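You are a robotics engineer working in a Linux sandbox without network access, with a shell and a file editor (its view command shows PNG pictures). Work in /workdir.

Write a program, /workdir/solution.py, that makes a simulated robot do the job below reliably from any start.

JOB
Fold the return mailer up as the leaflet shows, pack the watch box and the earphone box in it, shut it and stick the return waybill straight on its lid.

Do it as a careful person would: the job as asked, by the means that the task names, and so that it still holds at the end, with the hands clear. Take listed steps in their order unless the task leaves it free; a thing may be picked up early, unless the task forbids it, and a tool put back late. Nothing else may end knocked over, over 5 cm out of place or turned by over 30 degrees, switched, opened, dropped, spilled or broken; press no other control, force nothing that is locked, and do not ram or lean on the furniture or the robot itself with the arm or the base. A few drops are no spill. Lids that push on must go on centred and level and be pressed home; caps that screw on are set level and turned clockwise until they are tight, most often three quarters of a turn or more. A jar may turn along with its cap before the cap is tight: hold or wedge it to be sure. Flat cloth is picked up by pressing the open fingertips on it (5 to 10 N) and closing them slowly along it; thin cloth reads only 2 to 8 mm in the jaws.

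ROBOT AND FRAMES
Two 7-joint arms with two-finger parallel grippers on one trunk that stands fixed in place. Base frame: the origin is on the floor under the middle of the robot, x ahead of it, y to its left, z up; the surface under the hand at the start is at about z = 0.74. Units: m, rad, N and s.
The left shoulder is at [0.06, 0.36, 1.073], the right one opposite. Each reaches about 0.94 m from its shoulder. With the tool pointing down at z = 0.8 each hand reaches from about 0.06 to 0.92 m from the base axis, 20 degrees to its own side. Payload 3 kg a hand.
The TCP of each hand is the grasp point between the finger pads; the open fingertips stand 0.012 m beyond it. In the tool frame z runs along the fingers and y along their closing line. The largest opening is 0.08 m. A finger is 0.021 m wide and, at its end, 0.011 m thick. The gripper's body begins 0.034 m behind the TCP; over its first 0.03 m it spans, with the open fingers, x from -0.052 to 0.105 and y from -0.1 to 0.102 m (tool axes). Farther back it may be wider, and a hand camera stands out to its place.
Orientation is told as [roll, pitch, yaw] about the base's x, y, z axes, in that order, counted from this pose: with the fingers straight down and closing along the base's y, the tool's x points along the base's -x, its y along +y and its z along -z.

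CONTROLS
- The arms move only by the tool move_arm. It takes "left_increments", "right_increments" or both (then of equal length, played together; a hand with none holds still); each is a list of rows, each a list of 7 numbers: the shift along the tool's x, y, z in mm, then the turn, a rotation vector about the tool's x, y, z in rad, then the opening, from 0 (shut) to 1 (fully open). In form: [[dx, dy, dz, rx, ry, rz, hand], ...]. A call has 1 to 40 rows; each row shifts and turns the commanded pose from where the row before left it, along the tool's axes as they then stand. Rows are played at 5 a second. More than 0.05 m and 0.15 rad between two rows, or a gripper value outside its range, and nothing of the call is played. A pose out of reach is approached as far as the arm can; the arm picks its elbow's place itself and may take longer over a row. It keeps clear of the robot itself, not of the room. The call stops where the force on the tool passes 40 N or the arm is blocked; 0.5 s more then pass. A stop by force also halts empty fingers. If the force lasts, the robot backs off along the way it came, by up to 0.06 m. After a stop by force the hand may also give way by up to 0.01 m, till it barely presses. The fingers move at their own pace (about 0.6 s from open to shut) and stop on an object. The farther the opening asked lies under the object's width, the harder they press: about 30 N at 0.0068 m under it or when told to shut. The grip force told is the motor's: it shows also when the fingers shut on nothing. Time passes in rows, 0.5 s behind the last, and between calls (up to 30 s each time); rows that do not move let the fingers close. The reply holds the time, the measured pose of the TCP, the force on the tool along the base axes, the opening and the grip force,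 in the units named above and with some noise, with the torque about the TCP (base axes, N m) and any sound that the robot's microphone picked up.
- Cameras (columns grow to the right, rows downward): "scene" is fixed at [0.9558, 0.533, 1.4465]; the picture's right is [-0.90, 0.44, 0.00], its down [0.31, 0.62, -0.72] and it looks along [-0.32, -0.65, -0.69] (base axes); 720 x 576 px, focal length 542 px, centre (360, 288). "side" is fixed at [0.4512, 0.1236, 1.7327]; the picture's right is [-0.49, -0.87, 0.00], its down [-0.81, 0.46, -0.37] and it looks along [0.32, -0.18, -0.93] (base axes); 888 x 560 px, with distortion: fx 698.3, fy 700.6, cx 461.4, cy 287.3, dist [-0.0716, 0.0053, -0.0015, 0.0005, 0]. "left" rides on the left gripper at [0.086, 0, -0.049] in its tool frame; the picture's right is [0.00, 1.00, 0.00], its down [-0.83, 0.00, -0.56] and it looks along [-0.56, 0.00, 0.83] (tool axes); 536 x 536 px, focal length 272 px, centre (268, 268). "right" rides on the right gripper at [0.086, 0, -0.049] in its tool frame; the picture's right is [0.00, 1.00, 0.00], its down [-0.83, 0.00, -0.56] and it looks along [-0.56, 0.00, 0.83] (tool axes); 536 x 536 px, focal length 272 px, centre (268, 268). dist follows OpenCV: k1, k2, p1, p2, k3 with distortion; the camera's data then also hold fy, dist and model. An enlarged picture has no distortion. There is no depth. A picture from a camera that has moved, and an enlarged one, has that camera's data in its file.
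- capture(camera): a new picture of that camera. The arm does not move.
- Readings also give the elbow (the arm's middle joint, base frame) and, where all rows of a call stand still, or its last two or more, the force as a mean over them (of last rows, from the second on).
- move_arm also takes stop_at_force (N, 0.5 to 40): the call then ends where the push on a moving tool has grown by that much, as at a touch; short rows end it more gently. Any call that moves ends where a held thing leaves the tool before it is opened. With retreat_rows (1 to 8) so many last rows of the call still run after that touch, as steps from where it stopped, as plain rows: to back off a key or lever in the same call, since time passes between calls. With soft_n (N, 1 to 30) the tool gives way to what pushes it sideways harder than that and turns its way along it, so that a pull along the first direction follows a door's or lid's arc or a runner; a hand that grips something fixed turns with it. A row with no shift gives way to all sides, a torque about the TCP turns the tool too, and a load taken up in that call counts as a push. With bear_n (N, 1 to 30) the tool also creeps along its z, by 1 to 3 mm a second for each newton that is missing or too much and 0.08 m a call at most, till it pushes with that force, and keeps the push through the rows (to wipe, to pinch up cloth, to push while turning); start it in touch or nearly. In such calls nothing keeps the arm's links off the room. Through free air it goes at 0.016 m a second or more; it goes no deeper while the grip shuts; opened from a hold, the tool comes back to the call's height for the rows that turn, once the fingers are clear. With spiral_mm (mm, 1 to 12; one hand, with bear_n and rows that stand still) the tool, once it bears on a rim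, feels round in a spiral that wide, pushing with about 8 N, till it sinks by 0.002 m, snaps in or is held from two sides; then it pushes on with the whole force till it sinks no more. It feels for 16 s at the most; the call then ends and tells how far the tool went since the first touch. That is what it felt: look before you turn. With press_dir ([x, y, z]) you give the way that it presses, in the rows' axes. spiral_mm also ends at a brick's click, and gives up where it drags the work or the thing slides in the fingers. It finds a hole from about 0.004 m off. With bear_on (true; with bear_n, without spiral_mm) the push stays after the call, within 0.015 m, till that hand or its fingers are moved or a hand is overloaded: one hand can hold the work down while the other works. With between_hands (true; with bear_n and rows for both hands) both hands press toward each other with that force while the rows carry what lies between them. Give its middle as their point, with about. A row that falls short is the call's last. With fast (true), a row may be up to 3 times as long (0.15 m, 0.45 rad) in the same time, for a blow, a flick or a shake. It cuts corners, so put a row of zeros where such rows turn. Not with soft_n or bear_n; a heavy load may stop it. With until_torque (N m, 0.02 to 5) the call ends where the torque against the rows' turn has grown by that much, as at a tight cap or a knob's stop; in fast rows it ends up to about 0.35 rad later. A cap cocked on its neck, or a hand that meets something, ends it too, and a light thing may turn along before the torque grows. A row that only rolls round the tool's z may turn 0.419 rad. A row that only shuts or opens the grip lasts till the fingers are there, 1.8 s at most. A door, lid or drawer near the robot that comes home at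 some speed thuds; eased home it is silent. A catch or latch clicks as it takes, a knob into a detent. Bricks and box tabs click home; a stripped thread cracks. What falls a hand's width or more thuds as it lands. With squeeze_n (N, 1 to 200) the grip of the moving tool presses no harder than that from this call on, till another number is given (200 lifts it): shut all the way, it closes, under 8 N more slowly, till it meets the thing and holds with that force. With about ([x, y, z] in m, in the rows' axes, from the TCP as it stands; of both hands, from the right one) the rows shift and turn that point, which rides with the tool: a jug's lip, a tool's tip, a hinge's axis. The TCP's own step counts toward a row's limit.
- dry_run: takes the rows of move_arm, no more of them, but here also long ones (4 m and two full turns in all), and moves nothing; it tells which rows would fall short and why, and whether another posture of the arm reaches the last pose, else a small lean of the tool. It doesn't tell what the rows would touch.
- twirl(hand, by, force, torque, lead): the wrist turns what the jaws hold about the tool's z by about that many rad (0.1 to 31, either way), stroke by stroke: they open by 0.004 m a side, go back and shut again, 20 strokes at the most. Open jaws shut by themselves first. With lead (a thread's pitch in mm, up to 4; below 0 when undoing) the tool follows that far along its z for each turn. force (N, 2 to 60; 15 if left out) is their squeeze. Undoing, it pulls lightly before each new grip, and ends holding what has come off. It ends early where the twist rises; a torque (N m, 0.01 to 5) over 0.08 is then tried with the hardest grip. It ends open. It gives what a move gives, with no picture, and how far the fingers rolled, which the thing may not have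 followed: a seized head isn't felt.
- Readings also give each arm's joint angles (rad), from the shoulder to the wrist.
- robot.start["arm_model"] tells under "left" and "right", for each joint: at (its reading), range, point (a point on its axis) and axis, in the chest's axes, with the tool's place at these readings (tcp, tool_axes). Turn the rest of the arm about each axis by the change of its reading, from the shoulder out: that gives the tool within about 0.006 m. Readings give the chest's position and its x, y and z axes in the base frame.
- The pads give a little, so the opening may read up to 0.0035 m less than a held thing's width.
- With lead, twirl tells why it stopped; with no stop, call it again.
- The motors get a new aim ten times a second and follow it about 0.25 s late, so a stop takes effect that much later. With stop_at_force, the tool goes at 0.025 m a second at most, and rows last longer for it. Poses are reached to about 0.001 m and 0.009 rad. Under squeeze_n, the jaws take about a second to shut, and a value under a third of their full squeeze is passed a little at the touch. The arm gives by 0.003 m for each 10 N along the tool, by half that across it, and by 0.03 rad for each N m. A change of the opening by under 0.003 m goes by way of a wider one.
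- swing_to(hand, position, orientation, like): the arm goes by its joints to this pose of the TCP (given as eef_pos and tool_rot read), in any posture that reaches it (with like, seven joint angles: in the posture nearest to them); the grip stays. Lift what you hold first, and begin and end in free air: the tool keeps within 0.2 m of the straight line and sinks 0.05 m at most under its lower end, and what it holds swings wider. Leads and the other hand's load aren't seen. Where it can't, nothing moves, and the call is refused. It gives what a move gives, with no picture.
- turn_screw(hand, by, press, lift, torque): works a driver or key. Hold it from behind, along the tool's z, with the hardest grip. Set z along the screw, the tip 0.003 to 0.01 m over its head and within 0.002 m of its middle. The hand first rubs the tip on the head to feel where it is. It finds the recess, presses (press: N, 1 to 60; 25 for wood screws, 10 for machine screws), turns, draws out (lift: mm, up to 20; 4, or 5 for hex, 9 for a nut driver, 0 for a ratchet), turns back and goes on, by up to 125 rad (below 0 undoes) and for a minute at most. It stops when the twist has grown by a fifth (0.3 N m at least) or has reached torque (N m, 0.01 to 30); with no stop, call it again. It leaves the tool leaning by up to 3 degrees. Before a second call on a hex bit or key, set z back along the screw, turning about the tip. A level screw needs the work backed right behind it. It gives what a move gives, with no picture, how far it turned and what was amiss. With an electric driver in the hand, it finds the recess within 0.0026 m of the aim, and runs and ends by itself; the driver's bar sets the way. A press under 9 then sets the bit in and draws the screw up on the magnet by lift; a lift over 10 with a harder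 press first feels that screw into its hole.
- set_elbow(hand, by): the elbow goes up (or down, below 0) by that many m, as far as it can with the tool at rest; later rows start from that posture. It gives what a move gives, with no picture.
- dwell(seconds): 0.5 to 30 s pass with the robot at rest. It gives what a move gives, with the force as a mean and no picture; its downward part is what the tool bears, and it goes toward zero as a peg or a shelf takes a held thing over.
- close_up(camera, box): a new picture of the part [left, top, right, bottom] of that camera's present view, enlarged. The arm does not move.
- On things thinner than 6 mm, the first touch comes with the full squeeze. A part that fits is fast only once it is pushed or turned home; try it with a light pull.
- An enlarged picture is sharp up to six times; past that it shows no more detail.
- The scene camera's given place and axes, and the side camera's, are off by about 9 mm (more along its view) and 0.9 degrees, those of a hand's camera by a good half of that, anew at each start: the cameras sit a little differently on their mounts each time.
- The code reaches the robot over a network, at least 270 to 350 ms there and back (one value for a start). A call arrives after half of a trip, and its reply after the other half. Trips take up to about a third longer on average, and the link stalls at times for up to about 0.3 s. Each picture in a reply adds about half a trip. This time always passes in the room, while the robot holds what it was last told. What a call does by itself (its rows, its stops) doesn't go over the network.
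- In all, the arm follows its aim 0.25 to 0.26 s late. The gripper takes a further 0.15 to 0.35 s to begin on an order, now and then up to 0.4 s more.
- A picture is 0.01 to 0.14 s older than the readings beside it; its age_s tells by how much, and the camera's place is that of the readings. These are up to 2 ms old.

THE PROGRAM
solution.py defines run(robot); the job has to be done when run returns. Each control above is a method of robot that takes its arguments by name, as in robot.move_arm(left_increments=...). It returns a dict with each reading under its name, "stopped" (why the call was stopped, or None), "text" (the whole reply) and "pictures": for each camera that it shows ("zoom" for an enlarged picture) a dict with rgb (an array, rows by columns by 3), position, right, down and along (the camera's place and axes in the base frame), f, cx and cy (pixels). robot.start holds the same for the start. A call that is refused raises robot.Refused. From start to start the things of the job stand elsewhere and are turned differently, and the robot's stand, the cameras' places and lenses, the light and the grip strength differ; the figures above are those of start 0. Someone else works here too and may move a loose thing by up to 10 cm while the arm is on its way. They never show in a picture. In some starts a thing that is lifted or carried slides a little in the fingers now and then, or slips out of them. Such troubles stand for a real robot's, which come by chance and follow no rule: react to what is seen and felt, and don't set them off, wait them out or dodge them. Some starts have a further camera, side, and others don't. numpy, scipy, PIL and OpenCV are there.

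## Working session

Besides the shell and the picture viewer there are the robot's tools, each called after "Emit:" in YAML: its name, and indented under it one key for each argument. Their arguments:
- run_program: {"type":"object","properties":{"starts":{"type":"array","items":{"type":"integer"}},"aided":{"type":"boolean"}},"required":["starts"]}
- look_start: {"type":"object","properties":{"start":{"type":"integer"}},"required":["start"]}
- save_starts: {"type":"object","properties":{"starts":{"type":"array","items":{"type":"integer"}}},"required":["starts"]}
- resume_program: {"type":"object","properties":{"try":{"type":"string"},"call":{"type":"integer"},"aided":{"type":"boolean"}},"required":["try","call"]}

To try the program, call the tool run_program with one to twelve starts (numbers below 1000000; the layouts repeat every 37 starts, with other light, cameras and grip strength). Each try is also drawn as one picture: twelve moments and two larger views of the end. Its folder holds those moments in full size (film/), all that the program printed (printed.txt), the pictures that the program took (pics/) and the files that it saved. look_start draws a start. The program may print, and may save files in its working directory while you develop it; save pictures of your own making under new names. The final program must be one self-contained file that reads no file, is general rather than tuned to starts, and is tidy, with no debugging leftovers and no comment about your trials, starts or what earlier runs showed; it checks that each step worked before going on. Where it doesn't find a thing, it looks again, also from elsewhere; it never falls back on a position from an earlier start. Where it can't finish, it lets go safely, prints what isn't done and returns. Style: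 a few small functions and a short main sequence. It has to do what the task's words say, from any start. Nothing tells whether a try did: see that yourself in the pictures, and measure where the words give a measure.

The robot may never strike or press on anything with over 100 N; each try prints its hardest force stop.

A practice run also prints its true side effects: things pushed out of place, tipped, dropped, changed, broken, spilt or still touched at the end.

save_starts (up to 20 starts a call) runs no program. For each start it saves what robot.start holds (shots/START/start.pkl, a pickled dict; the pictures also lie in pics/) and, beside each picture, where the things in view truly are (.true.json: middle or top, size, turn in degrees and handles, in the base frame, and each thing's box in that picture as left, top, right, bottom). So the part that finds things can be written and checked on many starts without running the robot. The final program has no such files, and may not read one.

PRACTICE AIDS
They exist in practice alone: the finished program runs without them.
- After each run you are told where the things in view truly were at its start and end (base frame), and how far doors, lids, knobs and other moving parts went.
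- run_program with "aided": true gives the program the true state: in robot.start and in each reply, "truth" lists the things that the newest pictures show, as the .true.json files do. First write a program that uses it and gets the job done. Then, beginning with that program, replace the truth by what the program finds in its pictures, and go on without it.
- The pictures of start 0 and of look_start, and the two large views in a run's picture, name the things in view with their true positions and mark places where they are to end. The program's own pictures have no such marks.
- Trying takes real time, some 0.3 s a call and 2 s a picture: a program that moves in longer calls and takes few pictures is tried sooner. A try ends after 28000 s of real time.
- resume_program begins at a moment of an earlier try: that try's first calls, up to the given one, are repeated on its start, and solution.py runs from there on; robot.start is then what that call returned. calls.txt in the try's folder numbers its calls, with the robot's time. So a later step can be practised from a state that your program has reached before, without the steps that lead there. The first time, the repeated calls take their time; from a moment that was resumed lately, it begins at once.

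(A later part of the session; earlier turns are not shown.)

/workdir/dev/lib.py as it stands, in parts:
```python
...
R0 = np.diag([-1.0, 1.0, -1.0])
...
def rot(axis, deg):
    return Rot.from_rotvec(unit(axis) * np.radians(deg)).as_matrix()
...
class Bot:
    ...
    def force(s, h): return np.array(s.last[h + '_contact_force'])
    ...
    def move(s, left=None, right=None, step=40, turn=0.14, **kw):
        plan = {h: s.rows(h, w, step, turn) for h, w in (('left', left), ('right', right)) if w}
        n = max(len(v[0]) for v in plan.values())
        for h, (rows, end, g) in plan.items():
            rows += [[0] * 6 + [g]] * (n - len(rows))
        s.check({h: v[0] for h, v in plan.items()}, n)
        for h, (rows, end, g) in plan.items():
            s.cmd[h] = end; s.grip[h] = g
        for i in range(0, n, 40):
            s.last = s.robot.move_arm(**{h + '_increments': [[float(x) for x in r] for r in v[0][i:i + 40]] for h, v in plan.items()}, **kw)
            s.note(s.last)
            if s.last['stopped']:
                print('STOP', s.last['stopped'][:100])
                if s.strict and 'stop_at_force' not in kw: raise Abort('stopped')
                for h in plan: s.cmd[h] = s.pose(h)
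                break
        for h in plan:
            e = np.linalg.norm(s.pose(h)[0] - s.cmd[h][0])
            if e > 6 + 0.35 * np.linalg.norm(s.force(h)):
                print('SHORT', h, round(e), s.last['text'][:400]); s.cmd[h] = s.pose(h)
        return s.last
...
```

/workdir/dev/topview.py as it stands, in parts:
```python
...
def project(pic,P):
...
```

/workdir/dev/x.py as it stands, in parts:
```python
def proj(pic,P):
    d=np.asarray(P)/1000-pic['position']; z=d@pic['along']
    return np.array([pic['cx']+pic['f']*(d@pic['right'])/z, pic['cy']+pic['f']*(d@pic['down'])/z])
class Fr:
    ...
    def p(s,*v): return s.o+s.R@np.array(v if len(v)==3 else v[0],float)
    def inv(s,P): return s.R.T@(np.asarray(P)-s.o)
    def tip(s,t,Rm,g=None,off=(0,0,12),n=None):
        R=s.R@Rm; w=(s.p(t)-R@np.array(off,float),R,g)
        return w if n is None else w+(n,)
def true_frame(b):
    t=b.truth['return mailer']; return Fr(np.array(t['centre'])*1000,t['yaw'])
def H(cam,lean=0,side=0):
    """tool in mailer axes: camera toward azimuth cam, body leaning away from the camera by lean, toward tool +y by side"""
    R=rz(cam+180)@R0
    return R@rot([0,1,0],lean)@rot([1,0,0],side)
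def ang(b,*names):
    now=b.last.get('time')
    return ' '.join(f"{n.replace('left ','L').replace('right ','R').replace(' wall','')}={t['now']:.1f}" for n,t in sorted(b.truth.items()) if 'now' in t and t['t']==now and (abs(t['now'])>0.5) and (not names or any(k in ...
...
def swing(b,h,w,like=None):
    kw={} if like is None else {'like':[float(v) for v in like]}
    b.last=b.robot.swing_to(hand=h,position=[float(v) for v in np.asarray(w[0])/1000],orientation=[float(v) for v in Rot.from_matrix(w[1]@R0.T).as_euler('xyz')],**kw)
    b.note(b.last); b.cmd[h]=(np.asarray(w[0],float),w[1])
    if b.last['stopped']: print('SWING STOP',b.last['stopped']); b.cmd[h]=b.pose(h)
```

```bash
cd /workdir; head -24 runs/021_start17/printed.txt; python3 -c "import mujoco" ; pip list 2>/dev/null | head -30; which gcc cc g++ clang
```

```text
SHORT left 7 time: 72.8
left_eef_pos: [0.4179, 0.2512, 0.9514]
left_tool_rot: [-0.003, 0.005, -0.012]
left_contact_force: [0.7, 0.0, -0.5]
left_torque: [0.01, -0.01, 0.02]
left_grip_width: 0.08
left_gripper_force: 0.2
left_joint angles: [0.375, -0.33, -0.087, 2.768, -0.037, 0.707, 0.307]
left_elbow: [0.0431, 0.3787, 1.3988]
right_eef_pos: [0.2792, -0.1027, 0.7522]
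right_tool_rot: [0.004, 0.609, 3.136]
right_co
[1.105, -0.105, -0.332, 2.702, -0.07, 0.539, -0.756]
above R [-0.7  0.4  0.4] [0.03, -0.04, 0.0] 79.8 front=40.7 [-0. -1.  2.] -89.0 0
pinch R [ 0.6 -0.   1.2] [0.1, -0.05, 0.03] 2.4 front=54.3 [ 1. -0.  2.] -89.0 0
90 R [0.4 0.1 0.5] [0.17, 0.21, -0.01] 2.4 front=88.7 [ 1. -0.  2.] -89.0 0
back35 R [0.  0.3 0.7] [0.06, 0.08, -0.04] 2.4 front=54.6 [1. 1. 2.] -89.0 0
open R [0.7 0.3 0.7] [-0.01, -0.01, 0.0] 79.7 front=46.1 [1. 1. 2.] -89.0 0
90 R [-1.5  0.4 10.3] [0.24, -0.41, -0.09] 2.6 front=87.9 [0.1 4.  1. ] -89.0 0
waited R [ 1.4 -0.1  9.5] [0.19, 0.37, 0.27] 2.6 front=88.2 [0.1 3.  1. ] -89.0 0
back35 R [-0.4 -0.9  5.9] [0.18, -0.13, -0.17] 2.6 front=53.8 [2.1 3.  2. ] -89.0 0
open R [-0.1  0.2  0.2] [-0.01, -0.03, 0.03] 79.9 front=50.6 [2.1 3.  1. ] -89.0 0
110 R [ 0.2  0.2 10.6] [0.01, 0.19, 0.02] 2.4 front=109.4 [1. 2. 1.] -89.0 0
back35 R [-0.4  0.1  8.5] [0.11, -0.47, -0.08] 2.4 front=73.6 [1. 2. 2.] -89.0 0which: no gcc in (/usr/local/sbin:/usr/local/bin:/usr/sbin:/usr/bin:/sbin:/bin)
which: no cc in (/usr/local/sbin:/usr/local/bin:/usr/sbin:/usr/bin:/sbin:/bin)
which: no g++ in (/usr/local/sbin:/usr/local/bin:/usr/sbin:/usr/bin:/sbin:/bin)
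which: no clang in (/usr/local/sbin:/usr/local/bin:/usr/sbin:/usr/bin:/sbin:/bin)
```

View /workdir/runs/021_start17/film.png

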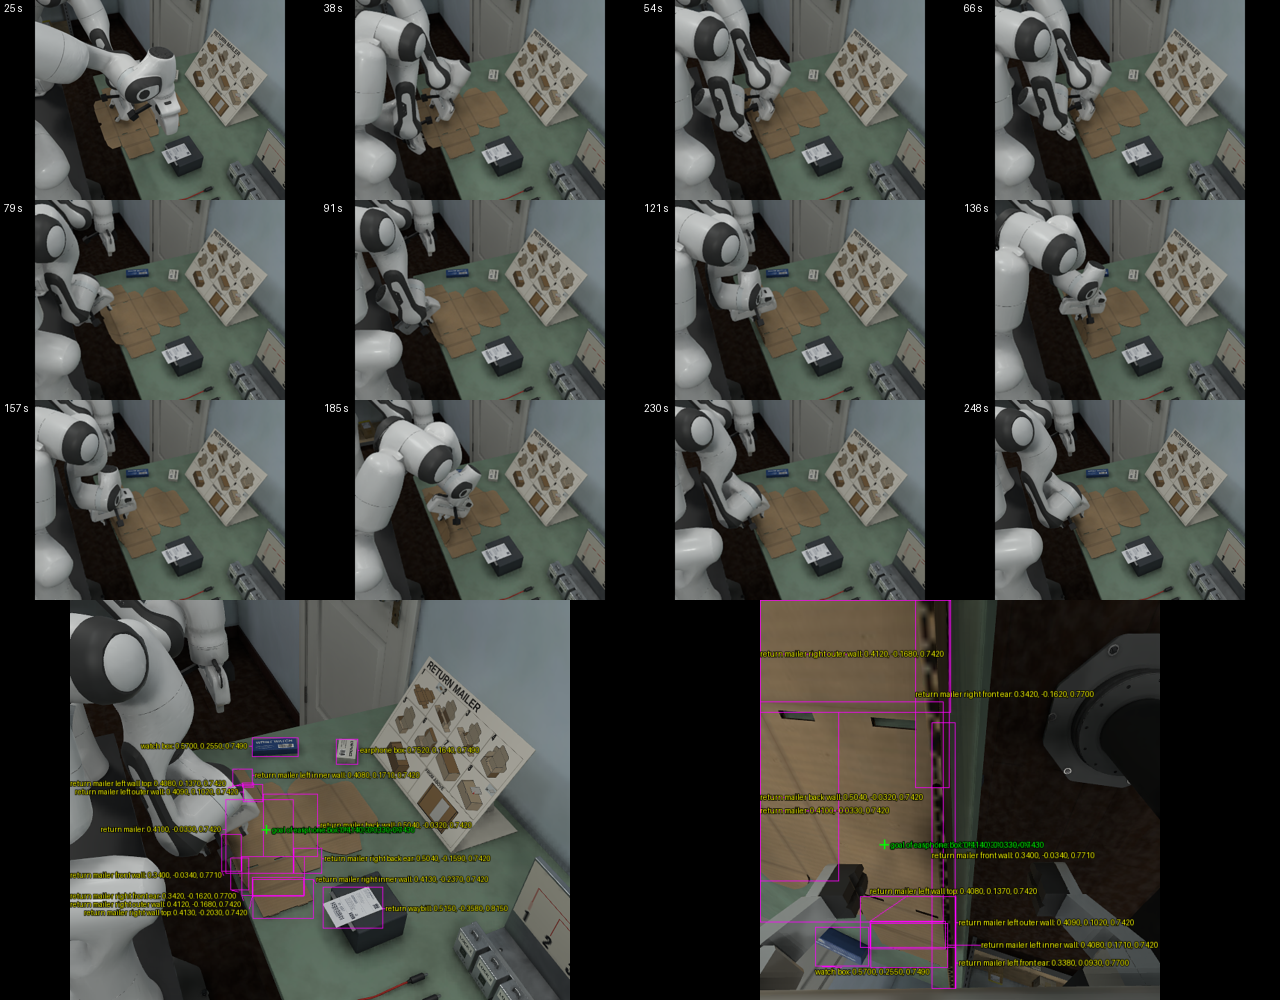

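```bash
cd /workdir; sed -n 25,34p runs/021_start17/printed.txt
```

```text
open R [-0.4 -0.1  0.3] [0.02, -0.05, 0.01] 79.7 front=57.9 [0. 2. 2.] -89.0 0
125 R [-1.3  0.3  4.4] [0.01, -0.08, 0.07] 2.4 front=124.8 [1. 1. 1.] -89.0 0
back35 R [0.3 0.2 6.6] [0.09, 0.51, 0.03] 2.4 front=89.6 [1. 1. 1.] -89.0 0
open R [-0.2  0.1  0.7] [-0.0, -0.03, -0.03] 80.0 front=66.8 [1. 2. 1.] -89.0 0
125 R [-1.1 -0.5  3. ] [0.04, -0.16, 0.01] 2.4 front=124.5 [1.1 3.  2. ] -89.0 0
waited R [0.6 0.7 3.3] [0.07, -0.27, -0.06] 2.4 front=124.4 [1.1 3.  2. ] -89.0 0
back35 R [ 1.  -1.4  4.5] [0.03, -0.28, -0.05] 2.4 front=89.5 [1. 2. 2.] -89.0 0
open R [-0.5 -0.4  0.6] [0.05, 0.01, 0.01] 79.8 front=73.5 [1. 2. 2.] -89.0 0
open R [ 0.2  0.4 -0.4] [-0.02, 0.02, -0.02] 80.2 front=73.2 [1. 1. 1.] -89.0 0
waited R [-1.  -0.2 -0.4] [-0.03, -0.01, 0.02] 80.2 front=73.2 [1. 1. 1.] -89.0 0
```

```bash
cd /workdir; tail -9 runs/021_start17/calls.txt; sed -i "s/print('SHORT', h, round(e), s.last\['text'\]\[:400\]); s.cmd\[h\] = s.pose(h)/print('SHORT', h, round(e)); s.cmd[h] = s.pose(h) if e > 14 else s.cmd[h]/" dev/lib.py; cat > dev/e4.py <<'E'
import time
def main(robot):
    b=Bot(robot); M=true_frame(b)
    def rep(t):
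        T=b.truth['return mailer']
        print(t,'R',M.R.T@b.force('right'),np.round(M.R.T@b.last['right_torque'],2).tolist(),round(b.last['right_grip_width']*1000,1),ang(b,'front wall','back wall'),M.inv(np.array(T['centre'])*1000),T['yaw'],T['tilt'])
    def at(a,r=52,g=None,s=0,n=None,tilt=None):
        d=np.array([0,-np.cos(np.radians(a)),np.sin(np.radians(a))]); nn=np.array([0,d[2],-d[1]])
        return M.tip(np.array([40,-61.5,1.5])+r*d+s*nn,rot([1,0,0],90-(a if tilt is None else tilt))@H(0),g,(0,0,0),n)
    a=73
    for top,wait in ((125,1),(125,2),(125,4)):
        b.move(right=[at(a,n=3),at(a,g=0,n=6)])
        b.move(right=[at(x) for x in np.linspace(a,top,9)]+[(None,None,None,3)]); rep(top)
        t=time.time()
        for _ in range(wait): robot.dwell(seconds=30)
        b.move(right=[at(x) for x in np.linspace(top,top-35,6)]+[at(top-35,g=1,n=8)]); rep(f'open {wait*30} {time.time()-t:.0f}')
        a=b.truth['front wall']['now']
    b.move(right=[at(90,150,0)])
    b.move(right=[M.tip((150,-130,150),H(0),0)]); swing(b,'right',M.tip((70,-110,120),H(90,25),0),[0.7,0.3,0.3,2.7,-2.0,0.9,-0.2])
    RL=H(-90,35); off=(-9,0,12)
    b.move(left=[M.tip((-20,150,100),RL,1,off)]); b.move(left=[M.tip((-20,150,12),RL,1,off)]); b.move(left=[M.tip((-20,150,-4.5),RL,1,off,n=14)]); rep('hold')
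    def pu(a,r=48,n=None):
        d=np.array([0,-np.cos(np.radians(a)),np.sin(np.radians(a))]); nn=np.array([0,d[2],-d[1]])
        return M.tip(np.array([30,-61.5,1.5])+r*d-2*nn,H(90,25),0,(9 if a<150 else -9,0,12),n)
    b.move(right=[M.tip((30,-100,120),H(90,25),0),pu(65)])
    for top in (150,165,180):
        b.move(right=[pu(x) for x in range(70,top+1,5)]+[(None,None,None,3)],step=6); rep(top)
        b.move(right=[pu(x) for x in range(top,64,-5)]+[(None,None,None,3)],step=10); rep('back')
E
dev/mk e4
```

```text
50 192.3 s move_arm
51 196.2 s move_arm
52 199.1 s move_arm
53 229.9 s dwell
54 231.5 s move_arm
55 234.2 s move_arm
56 239.5 s move_arm
57 242.5 s move_arm
58 247.4 s move_arm
```

Emit:
resume_program:
  try: "021_start17"
  call: 58
  aided: true

```text
start 17: the program ran to its end; ended at 500 s after 17 calls; force stops 0; side effects: none; picture: runs/022_start17/film.png
truly, at the start (base frame, m): return mailer middle [0.496, -0.049, 0.741], turned -85.0 degrees; watch box middle [0.57, 0.255, 0.749], turned -16.0 degrees; return mailer inside top [0.5, -0.049, 0.743], turned -85.0 degrees; earphone box middle [0.752, 0.164, 0.749], turned -120.0 degrees; return waybill middle [0.515, -0.358, 0.815], turned -88.0 degrees; return mailer left back ear middle [0.576, 0.086, 0.741], turned to 0.0 degrees (shut 90.0, open 0.0); return mailer left lid wing middle [0.67, 0.083, 0.741], turned to 0.0 degrees (shut 90.0, open 0.0); return mailer left inner wall middle [0.477, 0.154, 0.741], turned to 0.0 degrees (shut 90.0, open 0.0); return mailer left wall top middle [0.48, 0.12, 0.741], turned to 0.0 degrees (shut 90.0, open 0.0); return mailer left outer wall middle [0.484, 0.086, 0.741], turned to 0.0 degrees (shut 90.0, open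 0.0); label feeder middle [0.547, -0.357, 0.777], turned -88.0 degrees; return mailer right inner wall middle [0.514, -0.252, 0.741], turned to 0.0 degrees (shut 90.0, open 0.0); return mailer right wall top middle [0.511, -0.218, 0.741], turned to 0.0 degrees (shut 90.0, open 0.0); return mailer lid middle [0.68, -0.032, 0.741], turned to -0.0 degrees (shut 90.0, open 0.0); return mailer right outer wall middle [0.508, -0.183, 0.741], turned to 0.0 degrees (shut 90.0, open 0.0); return mailer back wall middle [0.589, -0.04, 0.741], turned to -0.0 degrees (shut 90.0, open 0.0)
truly, at the end (base frame, m): return mailer middle [0.41, -0.033, 0.741], turned -89.0 degrees; watch box middle [0.57, 0.255, 0.749], turned -16.0 degrees; return mailer inside top [0.414, -0.032, 0.743], turned -89.0 degrees; earphone box middle [0.752, 0.164, 0.749], turned -120.0 degrees; return waybill middle [0.515, -0.358, 0.815], turned -88.0 degrees; return mailer front wall middle [0.34, -0.033, 0.772], turned to 73.7 degrees (shut 90.0, open 0.0); return mailer right front ear middle [0.342, -0.161, 0.771], turned to 0.4 degrees (shut 90.0, open 0.0); return mailer right outer wall middle [0.412, -0.167, 0.742], turned to 0.0 degrees (shut 90.0, open 0.0); return mailer left front ear middle [0.339, 0.094, 0.77], turned to 0.0 degrees (shut 90.0, open 0.0); return mailer right wall top middle [0.412, -0.202, 0.742], turned to 0.3 degrees (shut 90.0, open 0.0); return mailer back wall middle [0.504, -0.031, 0.741], turned to -0.0 degrees (shut 90.0, open 0.0); return mailer left inner wall middle [0.408, 0.172, 0.742], turned to 0.1 degrees (shut 90.0, open 0.0); return mailer right inner wall middle [0.413, -0.237, 0.742], turned to 0.3 degrees (shut 90.0, open 0.0); return mailer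 right back ear middle [0.504, -0.159, 0.742], turned to 0.2 degrees (shut 90.0, open 0.0); return mailer left outer wall middle [0.409, 0.102, 0.742], turned to 0.0 degrees (shut 90.0, open 0.0); return mailer left wall top middle [0.408, 0.137, 0.742], turned to 0.1 degrees (shut 90.0, open 0.0)
truly, parts that move: return mailer left back ear turns from 90 (shut) to 0 (open) degrees: 0 at the start, 0 to 0.3 on the way, 0.2 at the end; return mailer left lid wing turns from 90 (shut) to 0 (open) degrees: 0 at the start, 0 to 0 on the way, 0 at the end; return mailer left inner wall turns from 90 (shut) to 0 (open) degrees: 0 at the start, 0 to 0.2 on the way, 0.1 at the end; return mailer left wall top turns from 90 (shut) to 0 (open) degrees: 0 at the start, 0 to 0.2 on the way, 0.1 at the end; return mailer left outer wall turns from 90 (shut) to 0 (open) degrees: 0 at the start, 0 to 0.3 on the way, 0 at the end; return mailer right inner wall turns from 90 (shut) to 0 (open) degrees: 0 at the start, 0 to 0.5 on the way, 0.3 at the end; return mailer right wall top turns from 90 (shut) to 0 (open) degrees: 0 at the start, 0 to 0.5 on the way, 0.3 at the end; return mailer lid turns from 90 (shut) to 0 (open) degrees: -0 at the start, -0 to -0 on the way, -0 at the end
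125 R [ 0.1 -0.9  1.4] [0.11, 0.03, 0.01] 2.5 front=124.7 [0. 0. 1.] -89.0 0
open 30 46 R [-0.3 -0.6  0.2] [-0.03, -0.01, 0.04] 79.8 front=73.7 [0. 1. 2.] -89.0 0
125 R [0.2 0.6 0.9] [0.15, -0.15, -0.02] 2.5 front=124.4 [0. 1. 2.] -89.0 0
open 60 88 R [ 0.   0.2 -0.9] [-0.01, -0.01, 0.03] 79.9 front=73.7 [1. 1. 2.] -89.0 0
125 R [-1.5 -1.2  1.6] [0.08, -0.14, 0.01] 2.5 front=124.3 [ 1. -0.  2.] -89.0 0
open 120 109 R [-0.1 -0.6  0. ] [-0.01, 0.03, 0.03] 79.9 front=73.7 [ 2. -0.  1.] -89.0 0
ABORT right unreachable row 3 [ 282.6 -183.2  902. ] [0.46, -0.51, 0.3, 3.04, 0.27, 0.58, -1.09] 31
```

```bash
cd /workdir; for r in 005 006 007 008 009 010 011 012 013; do echo "=== $r"; sed -n '/^def main/,/^def run/p' runs/${r}_start17/solution.py | head -30 | cut -c1-220; echo '--'; head -14 runs/${r}_start17/printed.txt | cut -c1-170; done | head -230
```

```text
=== 005
--
time: 2.5
left_eef_pos: [0.5014, 0.1997, 0.9502]
left_tool_rot: [-0.522, -0.004, 0.0]
left_contact_force: [-0.3, 0.5, 0.7]
left_torque: [-0.01, 0.01, -0.03]
left_grip_width: 0.0001
left_gripper_force: 29.5
left_joint angles: [0.091, -0.058, 0.147, 2.517, 0.827, 0.73, -0.41]
left_elbow: [0.121, 0.3448, 1.3903]
right_eef_pos: [0.4995, -0.2006, 0.9519]
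right_tool_rot: [-0.398, -0.591, 0.646]
right_contact_force: [0.5, 0.0, 0.1]
right_torque: [-0.01, 0.02, -0.02]
right_grip_width: 0.04
=== 006
--
[0.197, -0.058, 0.154, 2.478, 0.014, 0.719, 0.34] [0.155, 0.131, -0.168, 2.484, 1.178, 1.005, -2.505] [ 499.1 -199.6  951.3] [0.5 0.3 0.9] [-0.  -1.  -0.1]
[0.241, -0.052, 0.108, 2.477, 0.01, 0.719, -1.227] [0.155, 0.131, -0.168, 2.484, 1.178, 1.005, -2.505] [ 499.6 -200.2  950. ] [0.5 0.3 0.9] [-0.  -1.  -0.1]
[0.159, -0.052, 0.192, 2.478, 0.012, 0.716, 1.384] [0.155, 0.131, -0.168, 2.484, 1.178, 1.005, -2.505] [ 499.3 -200.   949.2] [0.5 0.3 0.9] [-0.  -1.  -0.1]
=== 007
--
[[ 0.9 -0.   0.4]
 [-0.  -1.  -0. ]
 [ 0.4  0.  -0.9]] [[ 1. -0.  0.]
 [-0. -1.  0.]
 [ 0.  0. -1.]]
STOP stopped in row 8 (right hand): the force on the tool changed by as much as was asked; the commanded pose now lies on the row's line, as far along as the tool got
[  60.8 -142.1   12. ] [-0.4 -0.3  0.5]
[-126.4   19.2   17.8] [-3.   0.6 15.5]
down |  | M [0. 0. 1.] -85.0 0 | FL [-1.  -3.5 15.2] FR [-0.5  0.5 -0.3] 
[  59.3 -143.2   12.2]
STOP stopped in row 12 (right hand): the force on the tool changed by as much as was asked; the commanded pose now lies on the row's line, as far along as the tool got
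edge |  | M [0. 0. 1.] -85.0 0 | FL [-1.5 -4.6 15.5] FR [0.  0.  0.7] 
[  59.3 -134.7   13.1]
3 | front=1 | M [0. 0. 2.] -85.0 0 | FL [-1.1 -4.1 15.3] FR [-0.2 -0.6  0.6] 
=== 008
--
STOP stopped in row 6 (right hand): the force on the tool passed its limit at 40 N (the readings are from after the stop); the commanded pose is now the measured one
[  60.8 -141.8   12.1] [0.5 0.2 0.5]
STOP stopped in row 3 (left hand): the force on the tool passed its limit at 40 N (the readings are from after the stop); the commanded pose is now the measured one
[-126.7   19.    18.3] [ 0.2 -0.4 -0.5]
down |  | M [0.1 1.  1. ] -85.0 0 | FL [ 0.2 -0.6  0.7] FR [-0.2 -0.2  0.8] 
[  60.2 -137.7   12. ]

0 |  | M [-0.6  5.1  1. ] -84.0 0 | FL [-1.  -0.3  2.1] FR [ 0.4 -0.  -0.2] 
[  59.9 -130.    12.2]

0 |  | M [-0.4  7.1  2. ] -84.0 0 | FL [-1.7 -0.2 -0.3] FR [0.1 0.6 0.3] 
[  59.6 -124.    18.4]

1 |  | M [-0.4  7.1  1. ] -84.0 0 | FL [-0.2 -0.2  1.8] FR [ 0.6 -0.2 -0.3] 
=== 009
--
a L 130.9 [-0.4  0.6  0.9] [-0.8  0.1  0.9] R [-142.  132.] [ 2.2 -1.   0.9] [0.1 0.3 0.1]  3.4
b L 20.9 [-1.4 -0.7  1.8] [-0.3 -0.2  0.9] R [-142.   15.] [ 2.2 -2.6  0.6] [-0.9  0.4  0.2]  4.9
wait L 20.9 [-1.5 -1.2  0.7] [-0.7  0.5  0.2] R [-142.   15.] [ 2.4 -2.5  0.4] [-0.3 -1.   0. ]  6.3
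wait L 20.9 [-1.5 -1.2  0.8] [ 0.5  1.2 -0.2] R [-142.   15.] [ 2.4 -2.5  0.4] [ 0.2 -0.1  0.7]  7.8
1 L 18.7 [-0.9 -0.6  0.7] [ 0.1 -0.4  0.2] R [-142.    14.3] [ 1.  -0.7  0.4] [-0.4 -0.6  0.2]  9.6
2 L 17.5 [-0.2 -0.4  0.7] [-1.3  0.5  2.2] R [-142.    13.6] [ 0.4 -0.3  0. ] [ 0.5 -0.7  0.1]  11.5
3 L 16.3 [-0.2 -0.4  1.8] [-0.4 -0.6  6. ] R [-142.    12.9] [ 0.4 -0.2 -0.1] [ 0.1  0.2 -0.6]  13.3
4 L 15.1 [-0.2 -0.4  2.9] [-0.2 -0.7  7.5] R [-142.    12.2] [ 0.4 -0.3  0.6] [-0.1 -1.   0.4]  15.2
STOP stopped in row 2 (right hand): the force on the tool passed its limit at 40 N (the readings are from after the stop); the commanded pose is now the measured one
5 L 18.2 [0. 0. 0.] [-0.4  0.4  1.3] R [-142.5   12.4] [0. 0. 0.] [ 0.1 -0.6 -0.7]  16.3
6 L 12.7 [ 0.  -0.1  5.2] [-2.6 -5.3 16.1] R [-142.    10.8] [-0.7 -0.   1.2] [ 2.1 -1.5  4.2]  18.2
7 L 11.5 [ 0.  -0.1  6.3] [ 0.7 -5.9 17.6] R [-142.    10.1] [-0.7 -0.   1.9] [ 2.1 -1.8  5.2]  20.0
e L 11.5 [ 0.  -0.1  6.3] [-0.3 -5.1 18.4] R [-138.    12.3] [-0.3 -0.1 -0.3] [ 0.   0.5 -0.2]  21.9
1 L 11.5 [ 0.  -0.   6.3] [ 1.1 -5.6 18.2] R [-136.3   12.3] [-0.6  0.6 -0.4] [-0.1 -1.2  2.9]  23.7
=== 010
--
[[-0.  -1.   0.1]
 [-1.   0.  -0. ]
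 [ 0.  -0.1 -1. ]]
a L [-202.8   -0.   134.4] [-0.1  1.3 -0.4] [-0.4 -0.5  0.8] R [2.8 0.1 1.2] [-0.   0.6 -0.2] 
b L [-202.8   -0.    20.4] [-0.7 -0.9  1.4] [ 0.7 -0.3  0.4] R [ 1.3 -2.3  0.7] [-1.2 -1.1  1.1] 
tiny L [-202.8   -0.    20.3] [-1.  -0.8  1.3] [-0.2  0.1  0.4] R [ 1.8 -2.4  0.6] [ 0.2 -0.  -0.5] 
c L [-196.8    0.    15.8] [-0.5  0.1  0.4] [-0.1 -0.2  0.5] R [ 0.9 -0.7  0.6] [-0.4  0.4  0.2] 
d L [-196.8    0.    15.8] [-0.6 -0.2  0.6] [-0.5 -0.2 -0.2] R [ 0.4 -0.1  8.1] [ 1.  -5.7 18.6] 
1 L [-196.     0.    15.8] [ 0.1 -0.   0.9] [-0.7 -0.4  0.2] R [ 0.4 -0.1  8.1] [ 1.4 -5.7 17.4] 
2 L [-195.2   -0.    15.8] [ 0.1 -0.7  0.2] [-0.2 -0.5  0. ] R [ 0.4 -0.1  8.1] [ 0.7 -4.9 17.9] 
3 L [-194.4   -0.    15.8] [-0.6 -0.5  0.2] [-3.4 -0.5 -0.4] R [ 0.4 -0.   8.1] [ 1.9 -5.3 17.9] 
4 L [-193.6    0.    15.8] [-1.4  0.5 -0. ] [-4.3  0.3  0.3] R [ 0.4 -0.   8.1] [ 0.9 -5.2 17.7] 
5 L [-192.8    0.    15.8] [-2.1  0.5 -0. ] [-6.2  0.7  0. ] R [ 0.4 -0.   8.1] [ 1.  -5.2 17.8] 
1 L [-192.8   -0.    18.1] [-1.8  0.5  0.1] [-7.5  1.4 -0.4] R [0.6 0.2 8.1] [ 1.3 -4.  17.2] Louter=1
=== 011
--
STOP stopped in row 12 (right hand): the force on the tool passed its limit at 40 N (the readings are from after the stop); the commanded pose is now the measured one
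in L [-235.8  -51.8    0.7] [-0.5  1.1 -1.2] 
3 L [-229.1  -52.4    3.3] [-1.8  1.5 -0.6] Louter=0.7
5 L [-228.6  -52.1    5.3] [-2.6 -0.3 -0.4] Louter=1.4
8 L [-227.5  -51.9    8.8] [-0.4  0.  -0.5] Louter=0.7
12 L [-227.7  -52.2   12. ] [ 0.1 -0.2  0.2] Louter=0.7
18 L [-227.1  -51.1   17.6] [ 0.2 -0.1  0.2] Louter=0.7
out L [-238.9  -52.2   17.5] [ 0.3 -0.2 -0.9] Louter=0.7
in L [-228.5  -53.1    0.9] [-0.6 -0.2 -0.2] Louter=0.6
3 L [-228.4  -53.     3.1] [ 0.4  0.2 -0.5] Louter=0.8
5 L [-227.8  -52.5    5.3] [ 0.1 -0.9  0.3] Louter=1.2
8 L [-227.9  -52.5    8. ] [ 0.4 -0.6  0.2] Louter=0.8
12 L [-228.2  -52.5   11.9] [0.2 1.  0.1] Louter=0.8
18 L [-227.9  -52.4   18. ] [-0.1  0.4  0.3] Louter=0.8
=== 012
--
in L [-233.9   -0.7    1.5] [-6.   0.4 -0.2] [ 1.5 -5.4 17. ] 
up L [-198.    -0.2   81.9] [-0.4 -0.3  0. ] [ 3.7 -5.  16. ] Linner=1.1 Lwall top=1.0
out L [-270.6    0.    90.7] [ 0.6 -0.5  0. ] [ 1.8 -4.5 16.1] Linner=1.1 Lwall top=1.0
=== 013
--
press L [ 1.2 -2.6  4.1] R [-0.3  0.1 -0.4]  [0. 0. 1.] 0 [ 0.2 -0.4 -0.1  2.7 -0.1  0.9 -0.9]
drag L [0.1 1.5 7.3] R [-0.4  0.7 -0.5]  [ -6.9 -44.6   1. ] 0 [ 0.2 -0.4 -0.1  2.7 -0.1  0.9 -0.9]
{'name': 'return mailer', 'centre': [0.451, -0.046, 0.741], 'size': [0.206, 0.123, 0.003], 'yaw': -85.0, 'tilt': 0, 'foot_top_z': [0.74, 0.743], 't': 11.3}
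hold L [-0.7 -2.4 10.8] R [ 0.2 -0.   0. ]  [0. 0. 1.] 0 [ 0.2 -0.4 -0.1  2.7 -0.1  0.9 -0.9]
a L [-0.9  0.3  9. ] R [ 0.2 -0.3  1. ]  [0. 0. 1.] 0 [-0.2 -1.2  1.7  3.   2.   0.7 -3.6]
b L [-0.  -1.4 10.8] R [-0.2 -0.1 -0.1]  [0. 0. 1.] 0 [-0.3 -1.5  2.3  2.8  2.6  0.8 -3.6]
STOP stopped in row 5 (right hand): the force on the tool passed its limit at 45 N (the readings are from after the stop); the commanded pose is now the measured one
c L [-1.  -0.   3.3] R [-1.1 -4.   4.8]  [0.3 3.  1. ] 0 [-0.4 -1.5  2.2  2.8  2.6  0.9 -3.6]
20 L [-2.9  0.3  3. ] R [ 12.4 -14.5  19.3]  [-0.7  3.1  1. ] 0 [-0.2 -1.7  2.3  2.9  2.7  1.  -3.6]
STOP stopped in row 3 (right hand): the force on the tool passed its limit at 53 N (the readings are from after the stop); the commanded pose is now the measured one
back L [-0.   0.7  0.6] R [-0.7  0.4  1.4]  [0.3 3.  2. ] 0 [-0.2 -1.7  2.3  2.9  2.7  1.  -3.6]
45 L [0.  0.1 1.2] R [ 4.5 -1.5  7.3]  [-0.7  3.1  2. ] 0 [-0.2 -1.7  2.4  2.8  2.7  1.  -3.6]
STOP stopped in row 4 (right hand): the force on the tool passed its limit at 45 N (the readings are from after the stop); the commanded pose is now the measured one
back L [ 0.5 -0.7  1.8] R [-1.5 -0.3  2. ]  [-0.7  3.1  2. ] 0 [-0.2 -1.7  2.4  2.8  2.7  0.9 -3.6]
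```

```bash
cd /workdir; cat dev/topview.py; python3 - <<'E'
import json,glob
d=json.load(open('shots/17/pics/000_side.true.json'))
print(type(d)); 
for t in (d if isinstance(d,list) else d.get('things',d)): print(t)
print(open('shots/17/pics/000_left.json').read())
E
```

```text
import pickle,sys,numpy as np,cv2,json,glob
def project(pic,P):
    d=P-pic['position']; z=d@pic['along']; x=(d@pic['right'])/z; y=(d@pic['down'])/z
    r2=x*x+y*y
    if 'dist' in pic:
        k1,k2,p1,p2,k3=pic['dist']; g=1+k1*r2+k2*r2*r2+k3*r2**3
        x,y=x*g+2*p1*x*y+p2*(r2+2*x*x), y*g+p1*(r2+2*y*y)+2*p2*x*y
    u=pic['cx']+pic['f']*x; v=pic['cy']+pic.get('fy',pic['f'])*y
    u[(z<0)|(r2>3)]=-10
    return u,v
def top(pic,z=0.742,res=0.003,xr=(0.2,1.05),yr=(-0.65,0.55)):
    X,Y=np.meshgrid(np.arange(xr[1],xr[0],-res),np.arange(yr[1],yr[0],-res),indexing='ij')
    u,v=project(pic,np.dstack([X,Y,X*0+z]))
    return cv2.remap(pic['rgb'],u.astype('f4'),v.astype('f4'),cv2.INTER_LINEAR)
if __name__=='__main__':
    ims=[]
    for s in map(int,sys.argv[1:]):
        st=pickle.load(open(f'shots/{s}/start.pkl','rb'))
        im=top(st['pictures']['side']); 
        im2=top(st['pictures']['scene']); m=im.sum(2)==0; im[m]=im2[m]
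        im=np.ascontiguousarray(np.clip(im*1.3,0,255).astype('u1'))
        for x in (0.3,0.4,0.5): cv2.line(im,(0,int((1.05-x)/.003)),(400,int((1.05-x)/.003)),(255,255,0),1)
        cv2.putText(im,str(s),(3,15),0,0.6,(255,255,0),2); ims.append(im)
    while len(ims)%5: ims.append(ims[0]*0)
    cv2.imwrite('/tmp/m.png',np.vstack([np.hstack(ims[i:i+5]) for i in range(0,len(ims),5)])[...,::-1])
<class 'dict'>
{'name': 'return mailer', 'centre': [0.496, -0.049, 0.741], 'size': [0.206, 0.123, 0.003], 'yaw': -85.0, 'tilt': 0, 'foot_top_z': [0.74, 0.743], 'box': [412, 304, 536, 392]}
{'name': 'watch box', 'centre': [0.57, 0.255, 0.749], 'size': [0.125, 0.05, 0.019], 'yaw': -16.0, 'tilt': 0, 'foot_top_z': [0.74, 0.759], 'box': [308, 232, 369, 294]}
{'name': 'return mailer inside', 'top': [0.5, -0.049, 0.743], 'size': [0.162, 0.096], 'yaw': -85.0}
{'name': 'earphone box', 'centre': [0.752, 0.164, 0.749], 'size': [0.085, 0.052, 0.018], 'yaw': -120.0, 'tilt': 0, 'foot_top_z': [0.74, 0.758], 'box': [402, 187, 440, 221]}
{'name': 'return waybill', 'centre': [0.515, -0.358, 0.815], 'size': [0.06, 0.102, 0.0], 'yaw': -88.0, 'tilt': 0, 'foot_top_z': [0.814, 0.816], 'box': [629, 348, 670, 392]}
{'name': 'return mailer left back ear', 'centre': [0.576, 0.086, 0.741], 'handles': [[0.57, 0.108, 0.741]], 'moves': 'turns', 'axis': [1.0, 0.09, 0.0], 'pivot': [0.58, 0.059, 0.741], 'now': 0.0, 'shut_open': [90.0, 0.0], 'box': [404, 273, 440, 303]}
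{'name': 'return mailer left lid wing', 'centre': [0.67, 0.083, 0.741], 'handles': [[0.681, 0.106, 0.741]], 'moves': 'turns', 'axis': [1.0, 0.09, 0.0], 'pivot': [0.67, 0.059, 0.741], 'now': 0.0, 'shut_open': [90.0, 0.0], 'box': [424, 225, 458, 274]}
{'name': 'return mailer left inner wall', 'centre': [0.477, 0.154, 0.741], 'handles': [[0.475, 0.178, 0.741]], 'moves': 'turns', 'axis': [1.0, 0.09, 0.0], 'pivot': [0.48, 0.124, 0.741], 'now': 0.0, 'shut_open': [90.0, 0.0], 'box': [345, 291, 394, 355]}
{'name': 'return mailer left wall top', 'centre': [0.48, 0.12, 0.741], 'moves': 'turns', 'axis': [1.0, 0.09, 0.0], 'pivot': [0.481, 0.117, 0.741], 'now': 0.0, 'shut_open': [90.0, 0.0], 'box': [377, 297, 397, 356]}
{'name': 'return mailer left outer wall', 'centre': [0.484, 0.086, 0.741], 'moves': 'turns', 'axis': [1.0, 0.09, 0.0], 'pivot': [0.487, 0.054, 0.741], 'now': 0.0, 'shut_open': [90.0, 0.0], 'box': [378, 296, 429, 365]}
{'name': 'label feeder', 'centre': [0.547, -0.357, 0.777], 'size': [0.12, 0.118, 0.075], 'yaw': -88.0, 'tilt': 0, 'foot_top_z': [0.74, 0.815], 'box': [609, 339, 690, 397]}
{'name': 'return mailer right inner wall', 'centre': [0.514, -0.252, 0.741], 'handles': [[0.516, -0.275, 0.741]], 'moves': 'turns', 'axis': [-1.0, -0.09, 0.0], 'pivot': [0.511, -0.221, 0.741], 'now': 0.0, 'shut_open': [90.0, 0.0], 'box': [587, 343, 604, 367]}
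{'name': 'return mailer right wall top', 'centre': [0.511, -0.218, 0.741], 'moves': 'turns', 'axis': [-1.0, -0.09, 0.0], 'pivot': [0.511, -0.214, 0.741], 'now': 0.0, 'shut_open': [90.0, 0.0]}
{'name': 'return mailer lid', 'centre': [0.68, -0.032, 0.741], 'moves': 'turns', 'axis': [0.09, -1.0, 0.0], 'pivot': [0.62, -0.038, 0.741], 'now': -0.0, 'shut_open': [90.0, 0.0], 'box': [444, 222, 550, 295]}
{'name': 'return mailer right outer wall', 'centre': [0.508, -0.183, 0.741], 'moves': 'turns', 'axis': [-1.0, -0.09, 0.0], 'pivot': [0.505, -0.152, 0.741], 'now': 0.0, 'shut_open': [90.0, 0.0], 'box': [522, 330, 556, 401]}
{'name': 'return mailer back wall', 'centre': [0.589, -0.04, 0.741], 'moves': 'turns', 'axis': [0.09, -1.0, 0.0], 'pivot': [0.557, -0.043, 0.741], 'now': -0.0, 'shut_open': [90.0, 0.0], 'box': [431, 274, 535, 329]}
{"position": [0.5359, 0.1893, 1.0239], "right": [-0.0001, 1.0, 0.0], "down": [0.8274, 0.0001, 0.5618], "along": [0.5618, 0.0001, -0.8274], "f": 271.7, "cx": 268.0, "cy": 268.0, "age_s": 0.041}
```

```bash
cd /workdir; cat > dev/e4.py <<'E'
import pickle
def main(robot):
    b=Bot(robot); M=true_frame(b)
    b.move(left=[([350,480,1100],R0,1)],right=[([350,-480,1100],R0,1)])
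    out=[]
    pic=robot.start['pictures']['side']
    for P,r in (((0,90,0),190),((-100,180,0),70),((-150,0,0),80)):
        u=proj(pic,M.p(P)); out.append(robot.close_up(camera='side',box=[int(u[0]-r),int(u[1]-r*.8),int(u[0]+r),int(u[1]+r*.8)])['pictures']['zoom'])
    b.move(left=[M.tip((-100,200,330),H(-90,-34),1)])
    out.append(robot.close_up(camera='left',box=[118,118,418,418])['pictures']['zoom'])
    b.move(left=[M.tip((-120,0,330),H(-90,-34),1)])
    out.append(robot.close_up(camera='left',box=[118,118,418,418])['pictures']['zoom'])
    pickle.dump(out,open('z.pkl','wb'))
E
dev/mk e4
```

```text
(no output)
```

Emit:
run_program:
  starts: [17]
  aided: true

```text
start 17: the program ran to its end; ended at 13 s after 8 calls; force stops 0; side effects: none; picture: runs/023_start17/film.png
truly, at the start (base frame, m): return mailer middle [0.496, -0.049, 0.741], turned -85.0 degrees; watch box middle [0.57, 0.255, 0.749], turned -16.0 degrees; return mailer inside top [0.5, -0.049, 0.743], turned -85.0 degrees; earphone box middle [0.752, 0.164, 0.749], turned -120.0 degrees; return waybill middle [0.515, -0.358, 0.815], turned -88.0 degrees; return mailer left back ear middle [0.576, 0.086, 0.741], turned to 0.0 degrees (shut 90.0, open 0.0); return mailer left lid wing middle [0.67, 0.083, 0.741], turned to 0.0 degrees (shut 90.0, open 0.0); return mailer left inner wall middle [0.477, 0.154, 0.741], turned to 0.0 degrees (shut 90.0, open 0.0); return mailer left wall top middle [0.48, 0.12, 0.741], turned to 0.0 degrees (shut 90.0, open 0.0); return mailer left outer wall middle [0.484, 0.086, 0.741], turned to 0.0 degrees (shut 90.0, open 0.0); label feeder middle [0.547, -0.357, 0.777], turned -88.0 degrees; return mailer right inner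 wall middle [0.514, -0.252, 0.741], turned to 0.0 degrees (shut 90.0, open 0.0); return mailer right wall top middle [0.511, -0.218, 0.741], turned to 0.0 degrees (shut 90.0, open 0.0); return mailer lid middle [0.68, -0.032, 0.741], turned to -0.0 degrees (shut 90.0, open 0.0); return mailer right outer wall middle [0.508, -0.183, 0.741], turned to 0.0 degrees (shut 90.0, open 0.0); return mailer back wall middle [0.589, -0.04, 0.741], turned to -0.0 degrees (shut 90.0, open 0.0)
truly, at the end (base frame, m): return mailer middle [0.496, -0.049, 0.741], turned -85.0 degrees; watch box middle [0.57, 0.255, 0.749], turned -16.0 degrees; return mailer inside top [0.5, -0.049, 0.743], turned -85.0 degrees; earphone box middle [0.752, 0.164, 0.749], turned -120.0 degrees; return waybill middle [0.515, -0.358, 0.815], turned -88.0 degrees; return mailer left outer wall middle [0.484, 0.086, 0.741], turned to 0.0 degrees (shut 90.0, open 0.0); return mailer left wall top middle [0.48, 0.12, 0.741], turned to 0.0 degrees (shut 90.0, open 0.0); return mailer left front ear middle [0.393, 0.07, 0.741], turned to -0.0 degrees (shut 90.0, open 0.0); return mailer left inner wall middle [0.477, 0.154, 0.741], turned to 0.0 degrees (shut 90.0, open 0.0); return mailer left back ear middle [0.576, 0.086, 0.741], turned to 0.0 degrees (shut 90.0, open 0.0); return mailer front wall middle [0.403, -0.057, 0.741], turned to 0.0 degrees (shut 90.0, open 0.0); return mailer back wall middle [0.589, -0.04, 0.741], turned to -0.0 degrees (shut 90.0, open 0.0); lock lead middle [0.468, -0.534, 0.743]; return mailer left lid wing middle [0.67, 0.083, 0.741], turned to 0.0 degrees (shut 90.0, open 0.0); label feeder middle [0.547, -0.357, 0.777], turned -88.0 degrees; lock lead middle [0.468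, -0.63, 0.743]
truly, parts that move: return mailer left back ear turns from 90 (shut) to 0 (open) degrees: 0 at the start, 0 to 0 on the way, 0 at the end; return mailer left lid wing turns from 90 (shut) to 0 (open) degrees: 0 at the start, 0 to 0 on the way, 0 at the end; return mailer left inner wall turns from 90 (shut) to 0 (open) degrees: 0 at the start, 0 to 0 on the way, 0 at the end; return mailer left wall top turns from 90 (shut) to 0 (open) degrees: 0 at the start, 0 to 0 on the way, 0 at the end; return mailer left outer wall turns from 90 (shut) to 0 (open) degrees: 0 at the start, 0 to 0 on the way, 0 at the end; return mailer right inner wall turns from 90 (shut) to 0 (open) degrees: 0 at the start, 0 to 0 on the way, 0 at the end; return mailer right wall top turns from 90 (shut) to 0 (open) degrees: 0 at the start, 0 to 0 on the way, 0 at the end; return mailer lid turns from 90 (shut) to 0 (open) degrees: -0 at the start, -0 to -0 on the way, -0 at the end
```

```bash
cd /workdir; ls runs/023_start17; python3 - <<'E'
import pickle,numpy as np,cv2,sys
sys.path.insert(0,'dev'); from topview import project
Z=pickle.load(open('runs/023_start17/z.pkl','rb'))
c,s=np.cos(np.radians(-85)),np.sin(np.radians(-85))
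ims=[]
for pic,(x0,x1,y0,y1) in ((Z[3],(-190,10,50,320)),(Z[4],(-250,-50,-140,130))):
    X,Y=np.meshgrid(np.arange(x0,x1,.33),np.arange(y1,y0,-.33))
    P=np.dstack([.496+(c*X-s*Y)/1000,-.049+(s*X+c*Y)/1000,X*0+.743])
    u,v=project(pic,P); im=cv2.remap(pic['rgb'],u.astype('f4'),v.astype('f4'),cv2.INTER_LINEAR); im=np.clip(im*1.4,0,255).astype('u1')
    for x in range(-240,10,20):
        cv2.line(im,(int((x-x0)/.33),0),(int((x-x0)/.33),2000),(255,255,255) if x%100==0 else (90,90,200),1); cv2.putText(im,str(x),(int((x-x0)/.33),12),0,.4,(255,255,0))
    for y in range(-140,320,20):
        cv2.line(im,(0,int((y1-y)/.33)),(2000,int((y1-y)/.33)),(255,255,255) if y%100==0 else (90,90,200),1); cv2.putText(im,str(y),(0,int((y1-y)/.33)),0,.4,(255,255,0))
    ims.append(im)
cv2.imwrite('/tmp/m.png',np.hstack(ims)[...,::-1])
E
```

```text
calls.txt
film
film.png
pics
printed.txt
solution.py
z.pkl
```

View /tmp/m.png

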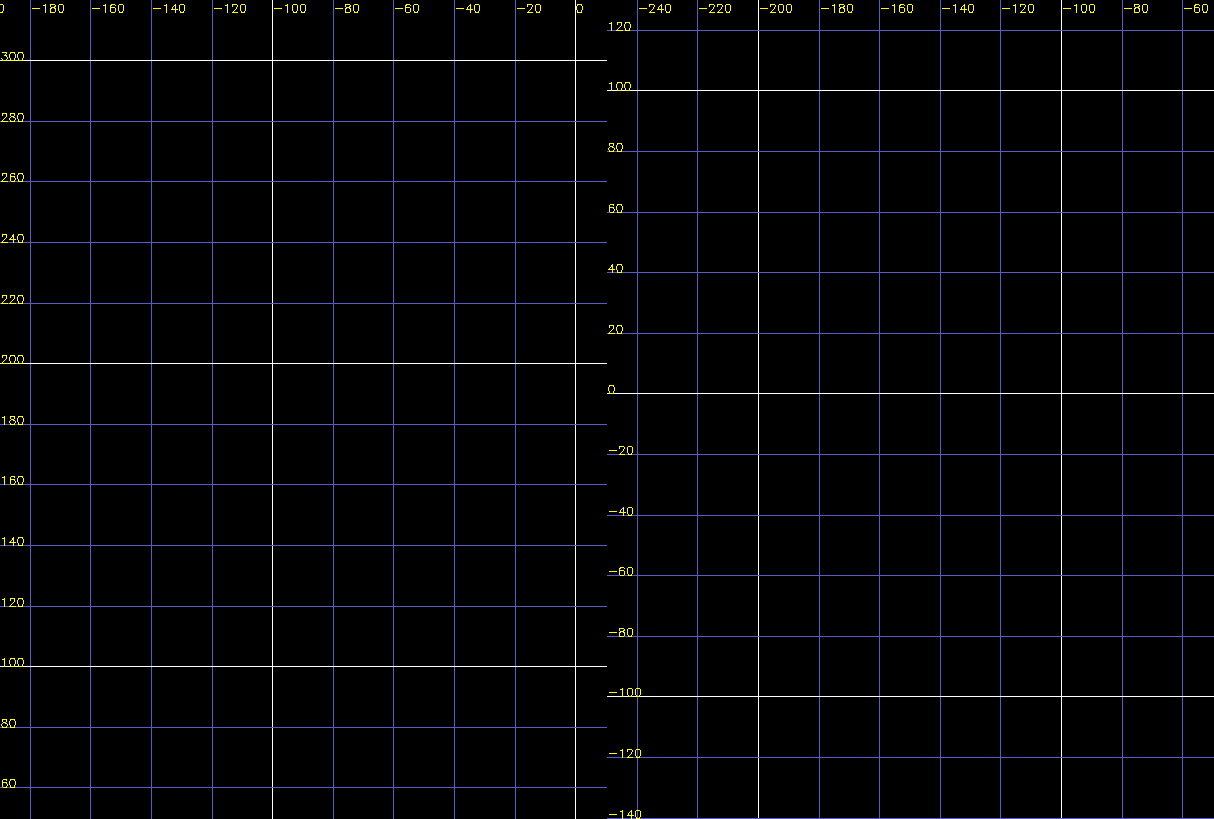

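```bash
cd /workdir; python3 - <<'E'
import pickle,numpy as np,cv2,sys
sys.path.insert(0,'dev'); from topview import project
Z=pickle.load(open('runs/023_start17/z.pkl','rb'))
c,s=np.cos(np.radians(-85)),np.sin(np.radians(-85))
ims=[]
for pic,(x0,x1,y0,y1) in ((Z[1],(-190,10,50,320)),(Z[2],(-260,-60,-140,130))):
    X,Y=np.meshgrid(np.arange(x0,x1,.33),np.arange(y1,y0,-.33))
    P=np.dstack([.496+(c*X-s*Y)/1000,-.049+(s*X+c*Y)/1000,X*0+.743])
    u,v=project(pic,P); im=cv2.remap(pic['rgb'],u.astype('f4'),v.astype('f4'),cv2.INTER_LINEAR); im=np.clip(im*1.4,0,255).astype('u1')
    for x in range(-240,10,20):
        cv2.line(im,(int((x-x0)/.33),0),(int((x-x0)/.33),2000),(255,255,255) if x%100==0 else (90,90,200),1); cv2.putText(im,str(x),(int((x-x0)/.33),12),0,.4,(255,255,0))
    for y in range(-140,320,20):
        cv2.line(im,(0,int((y1-y)/.33)),(2000,int((y1-y)/.33)),(255,255,255) if y%100==0 else (90,90,200),1); cv2.putText(im,str(y),(0,int((y1-y)/.33)),0,.4,(255,255,0))
    ims.append(im)
cv2.imwrite('/tmp/m.png',np.hstack(ims)[...,::-1])
E
```

```text
(no output)
```

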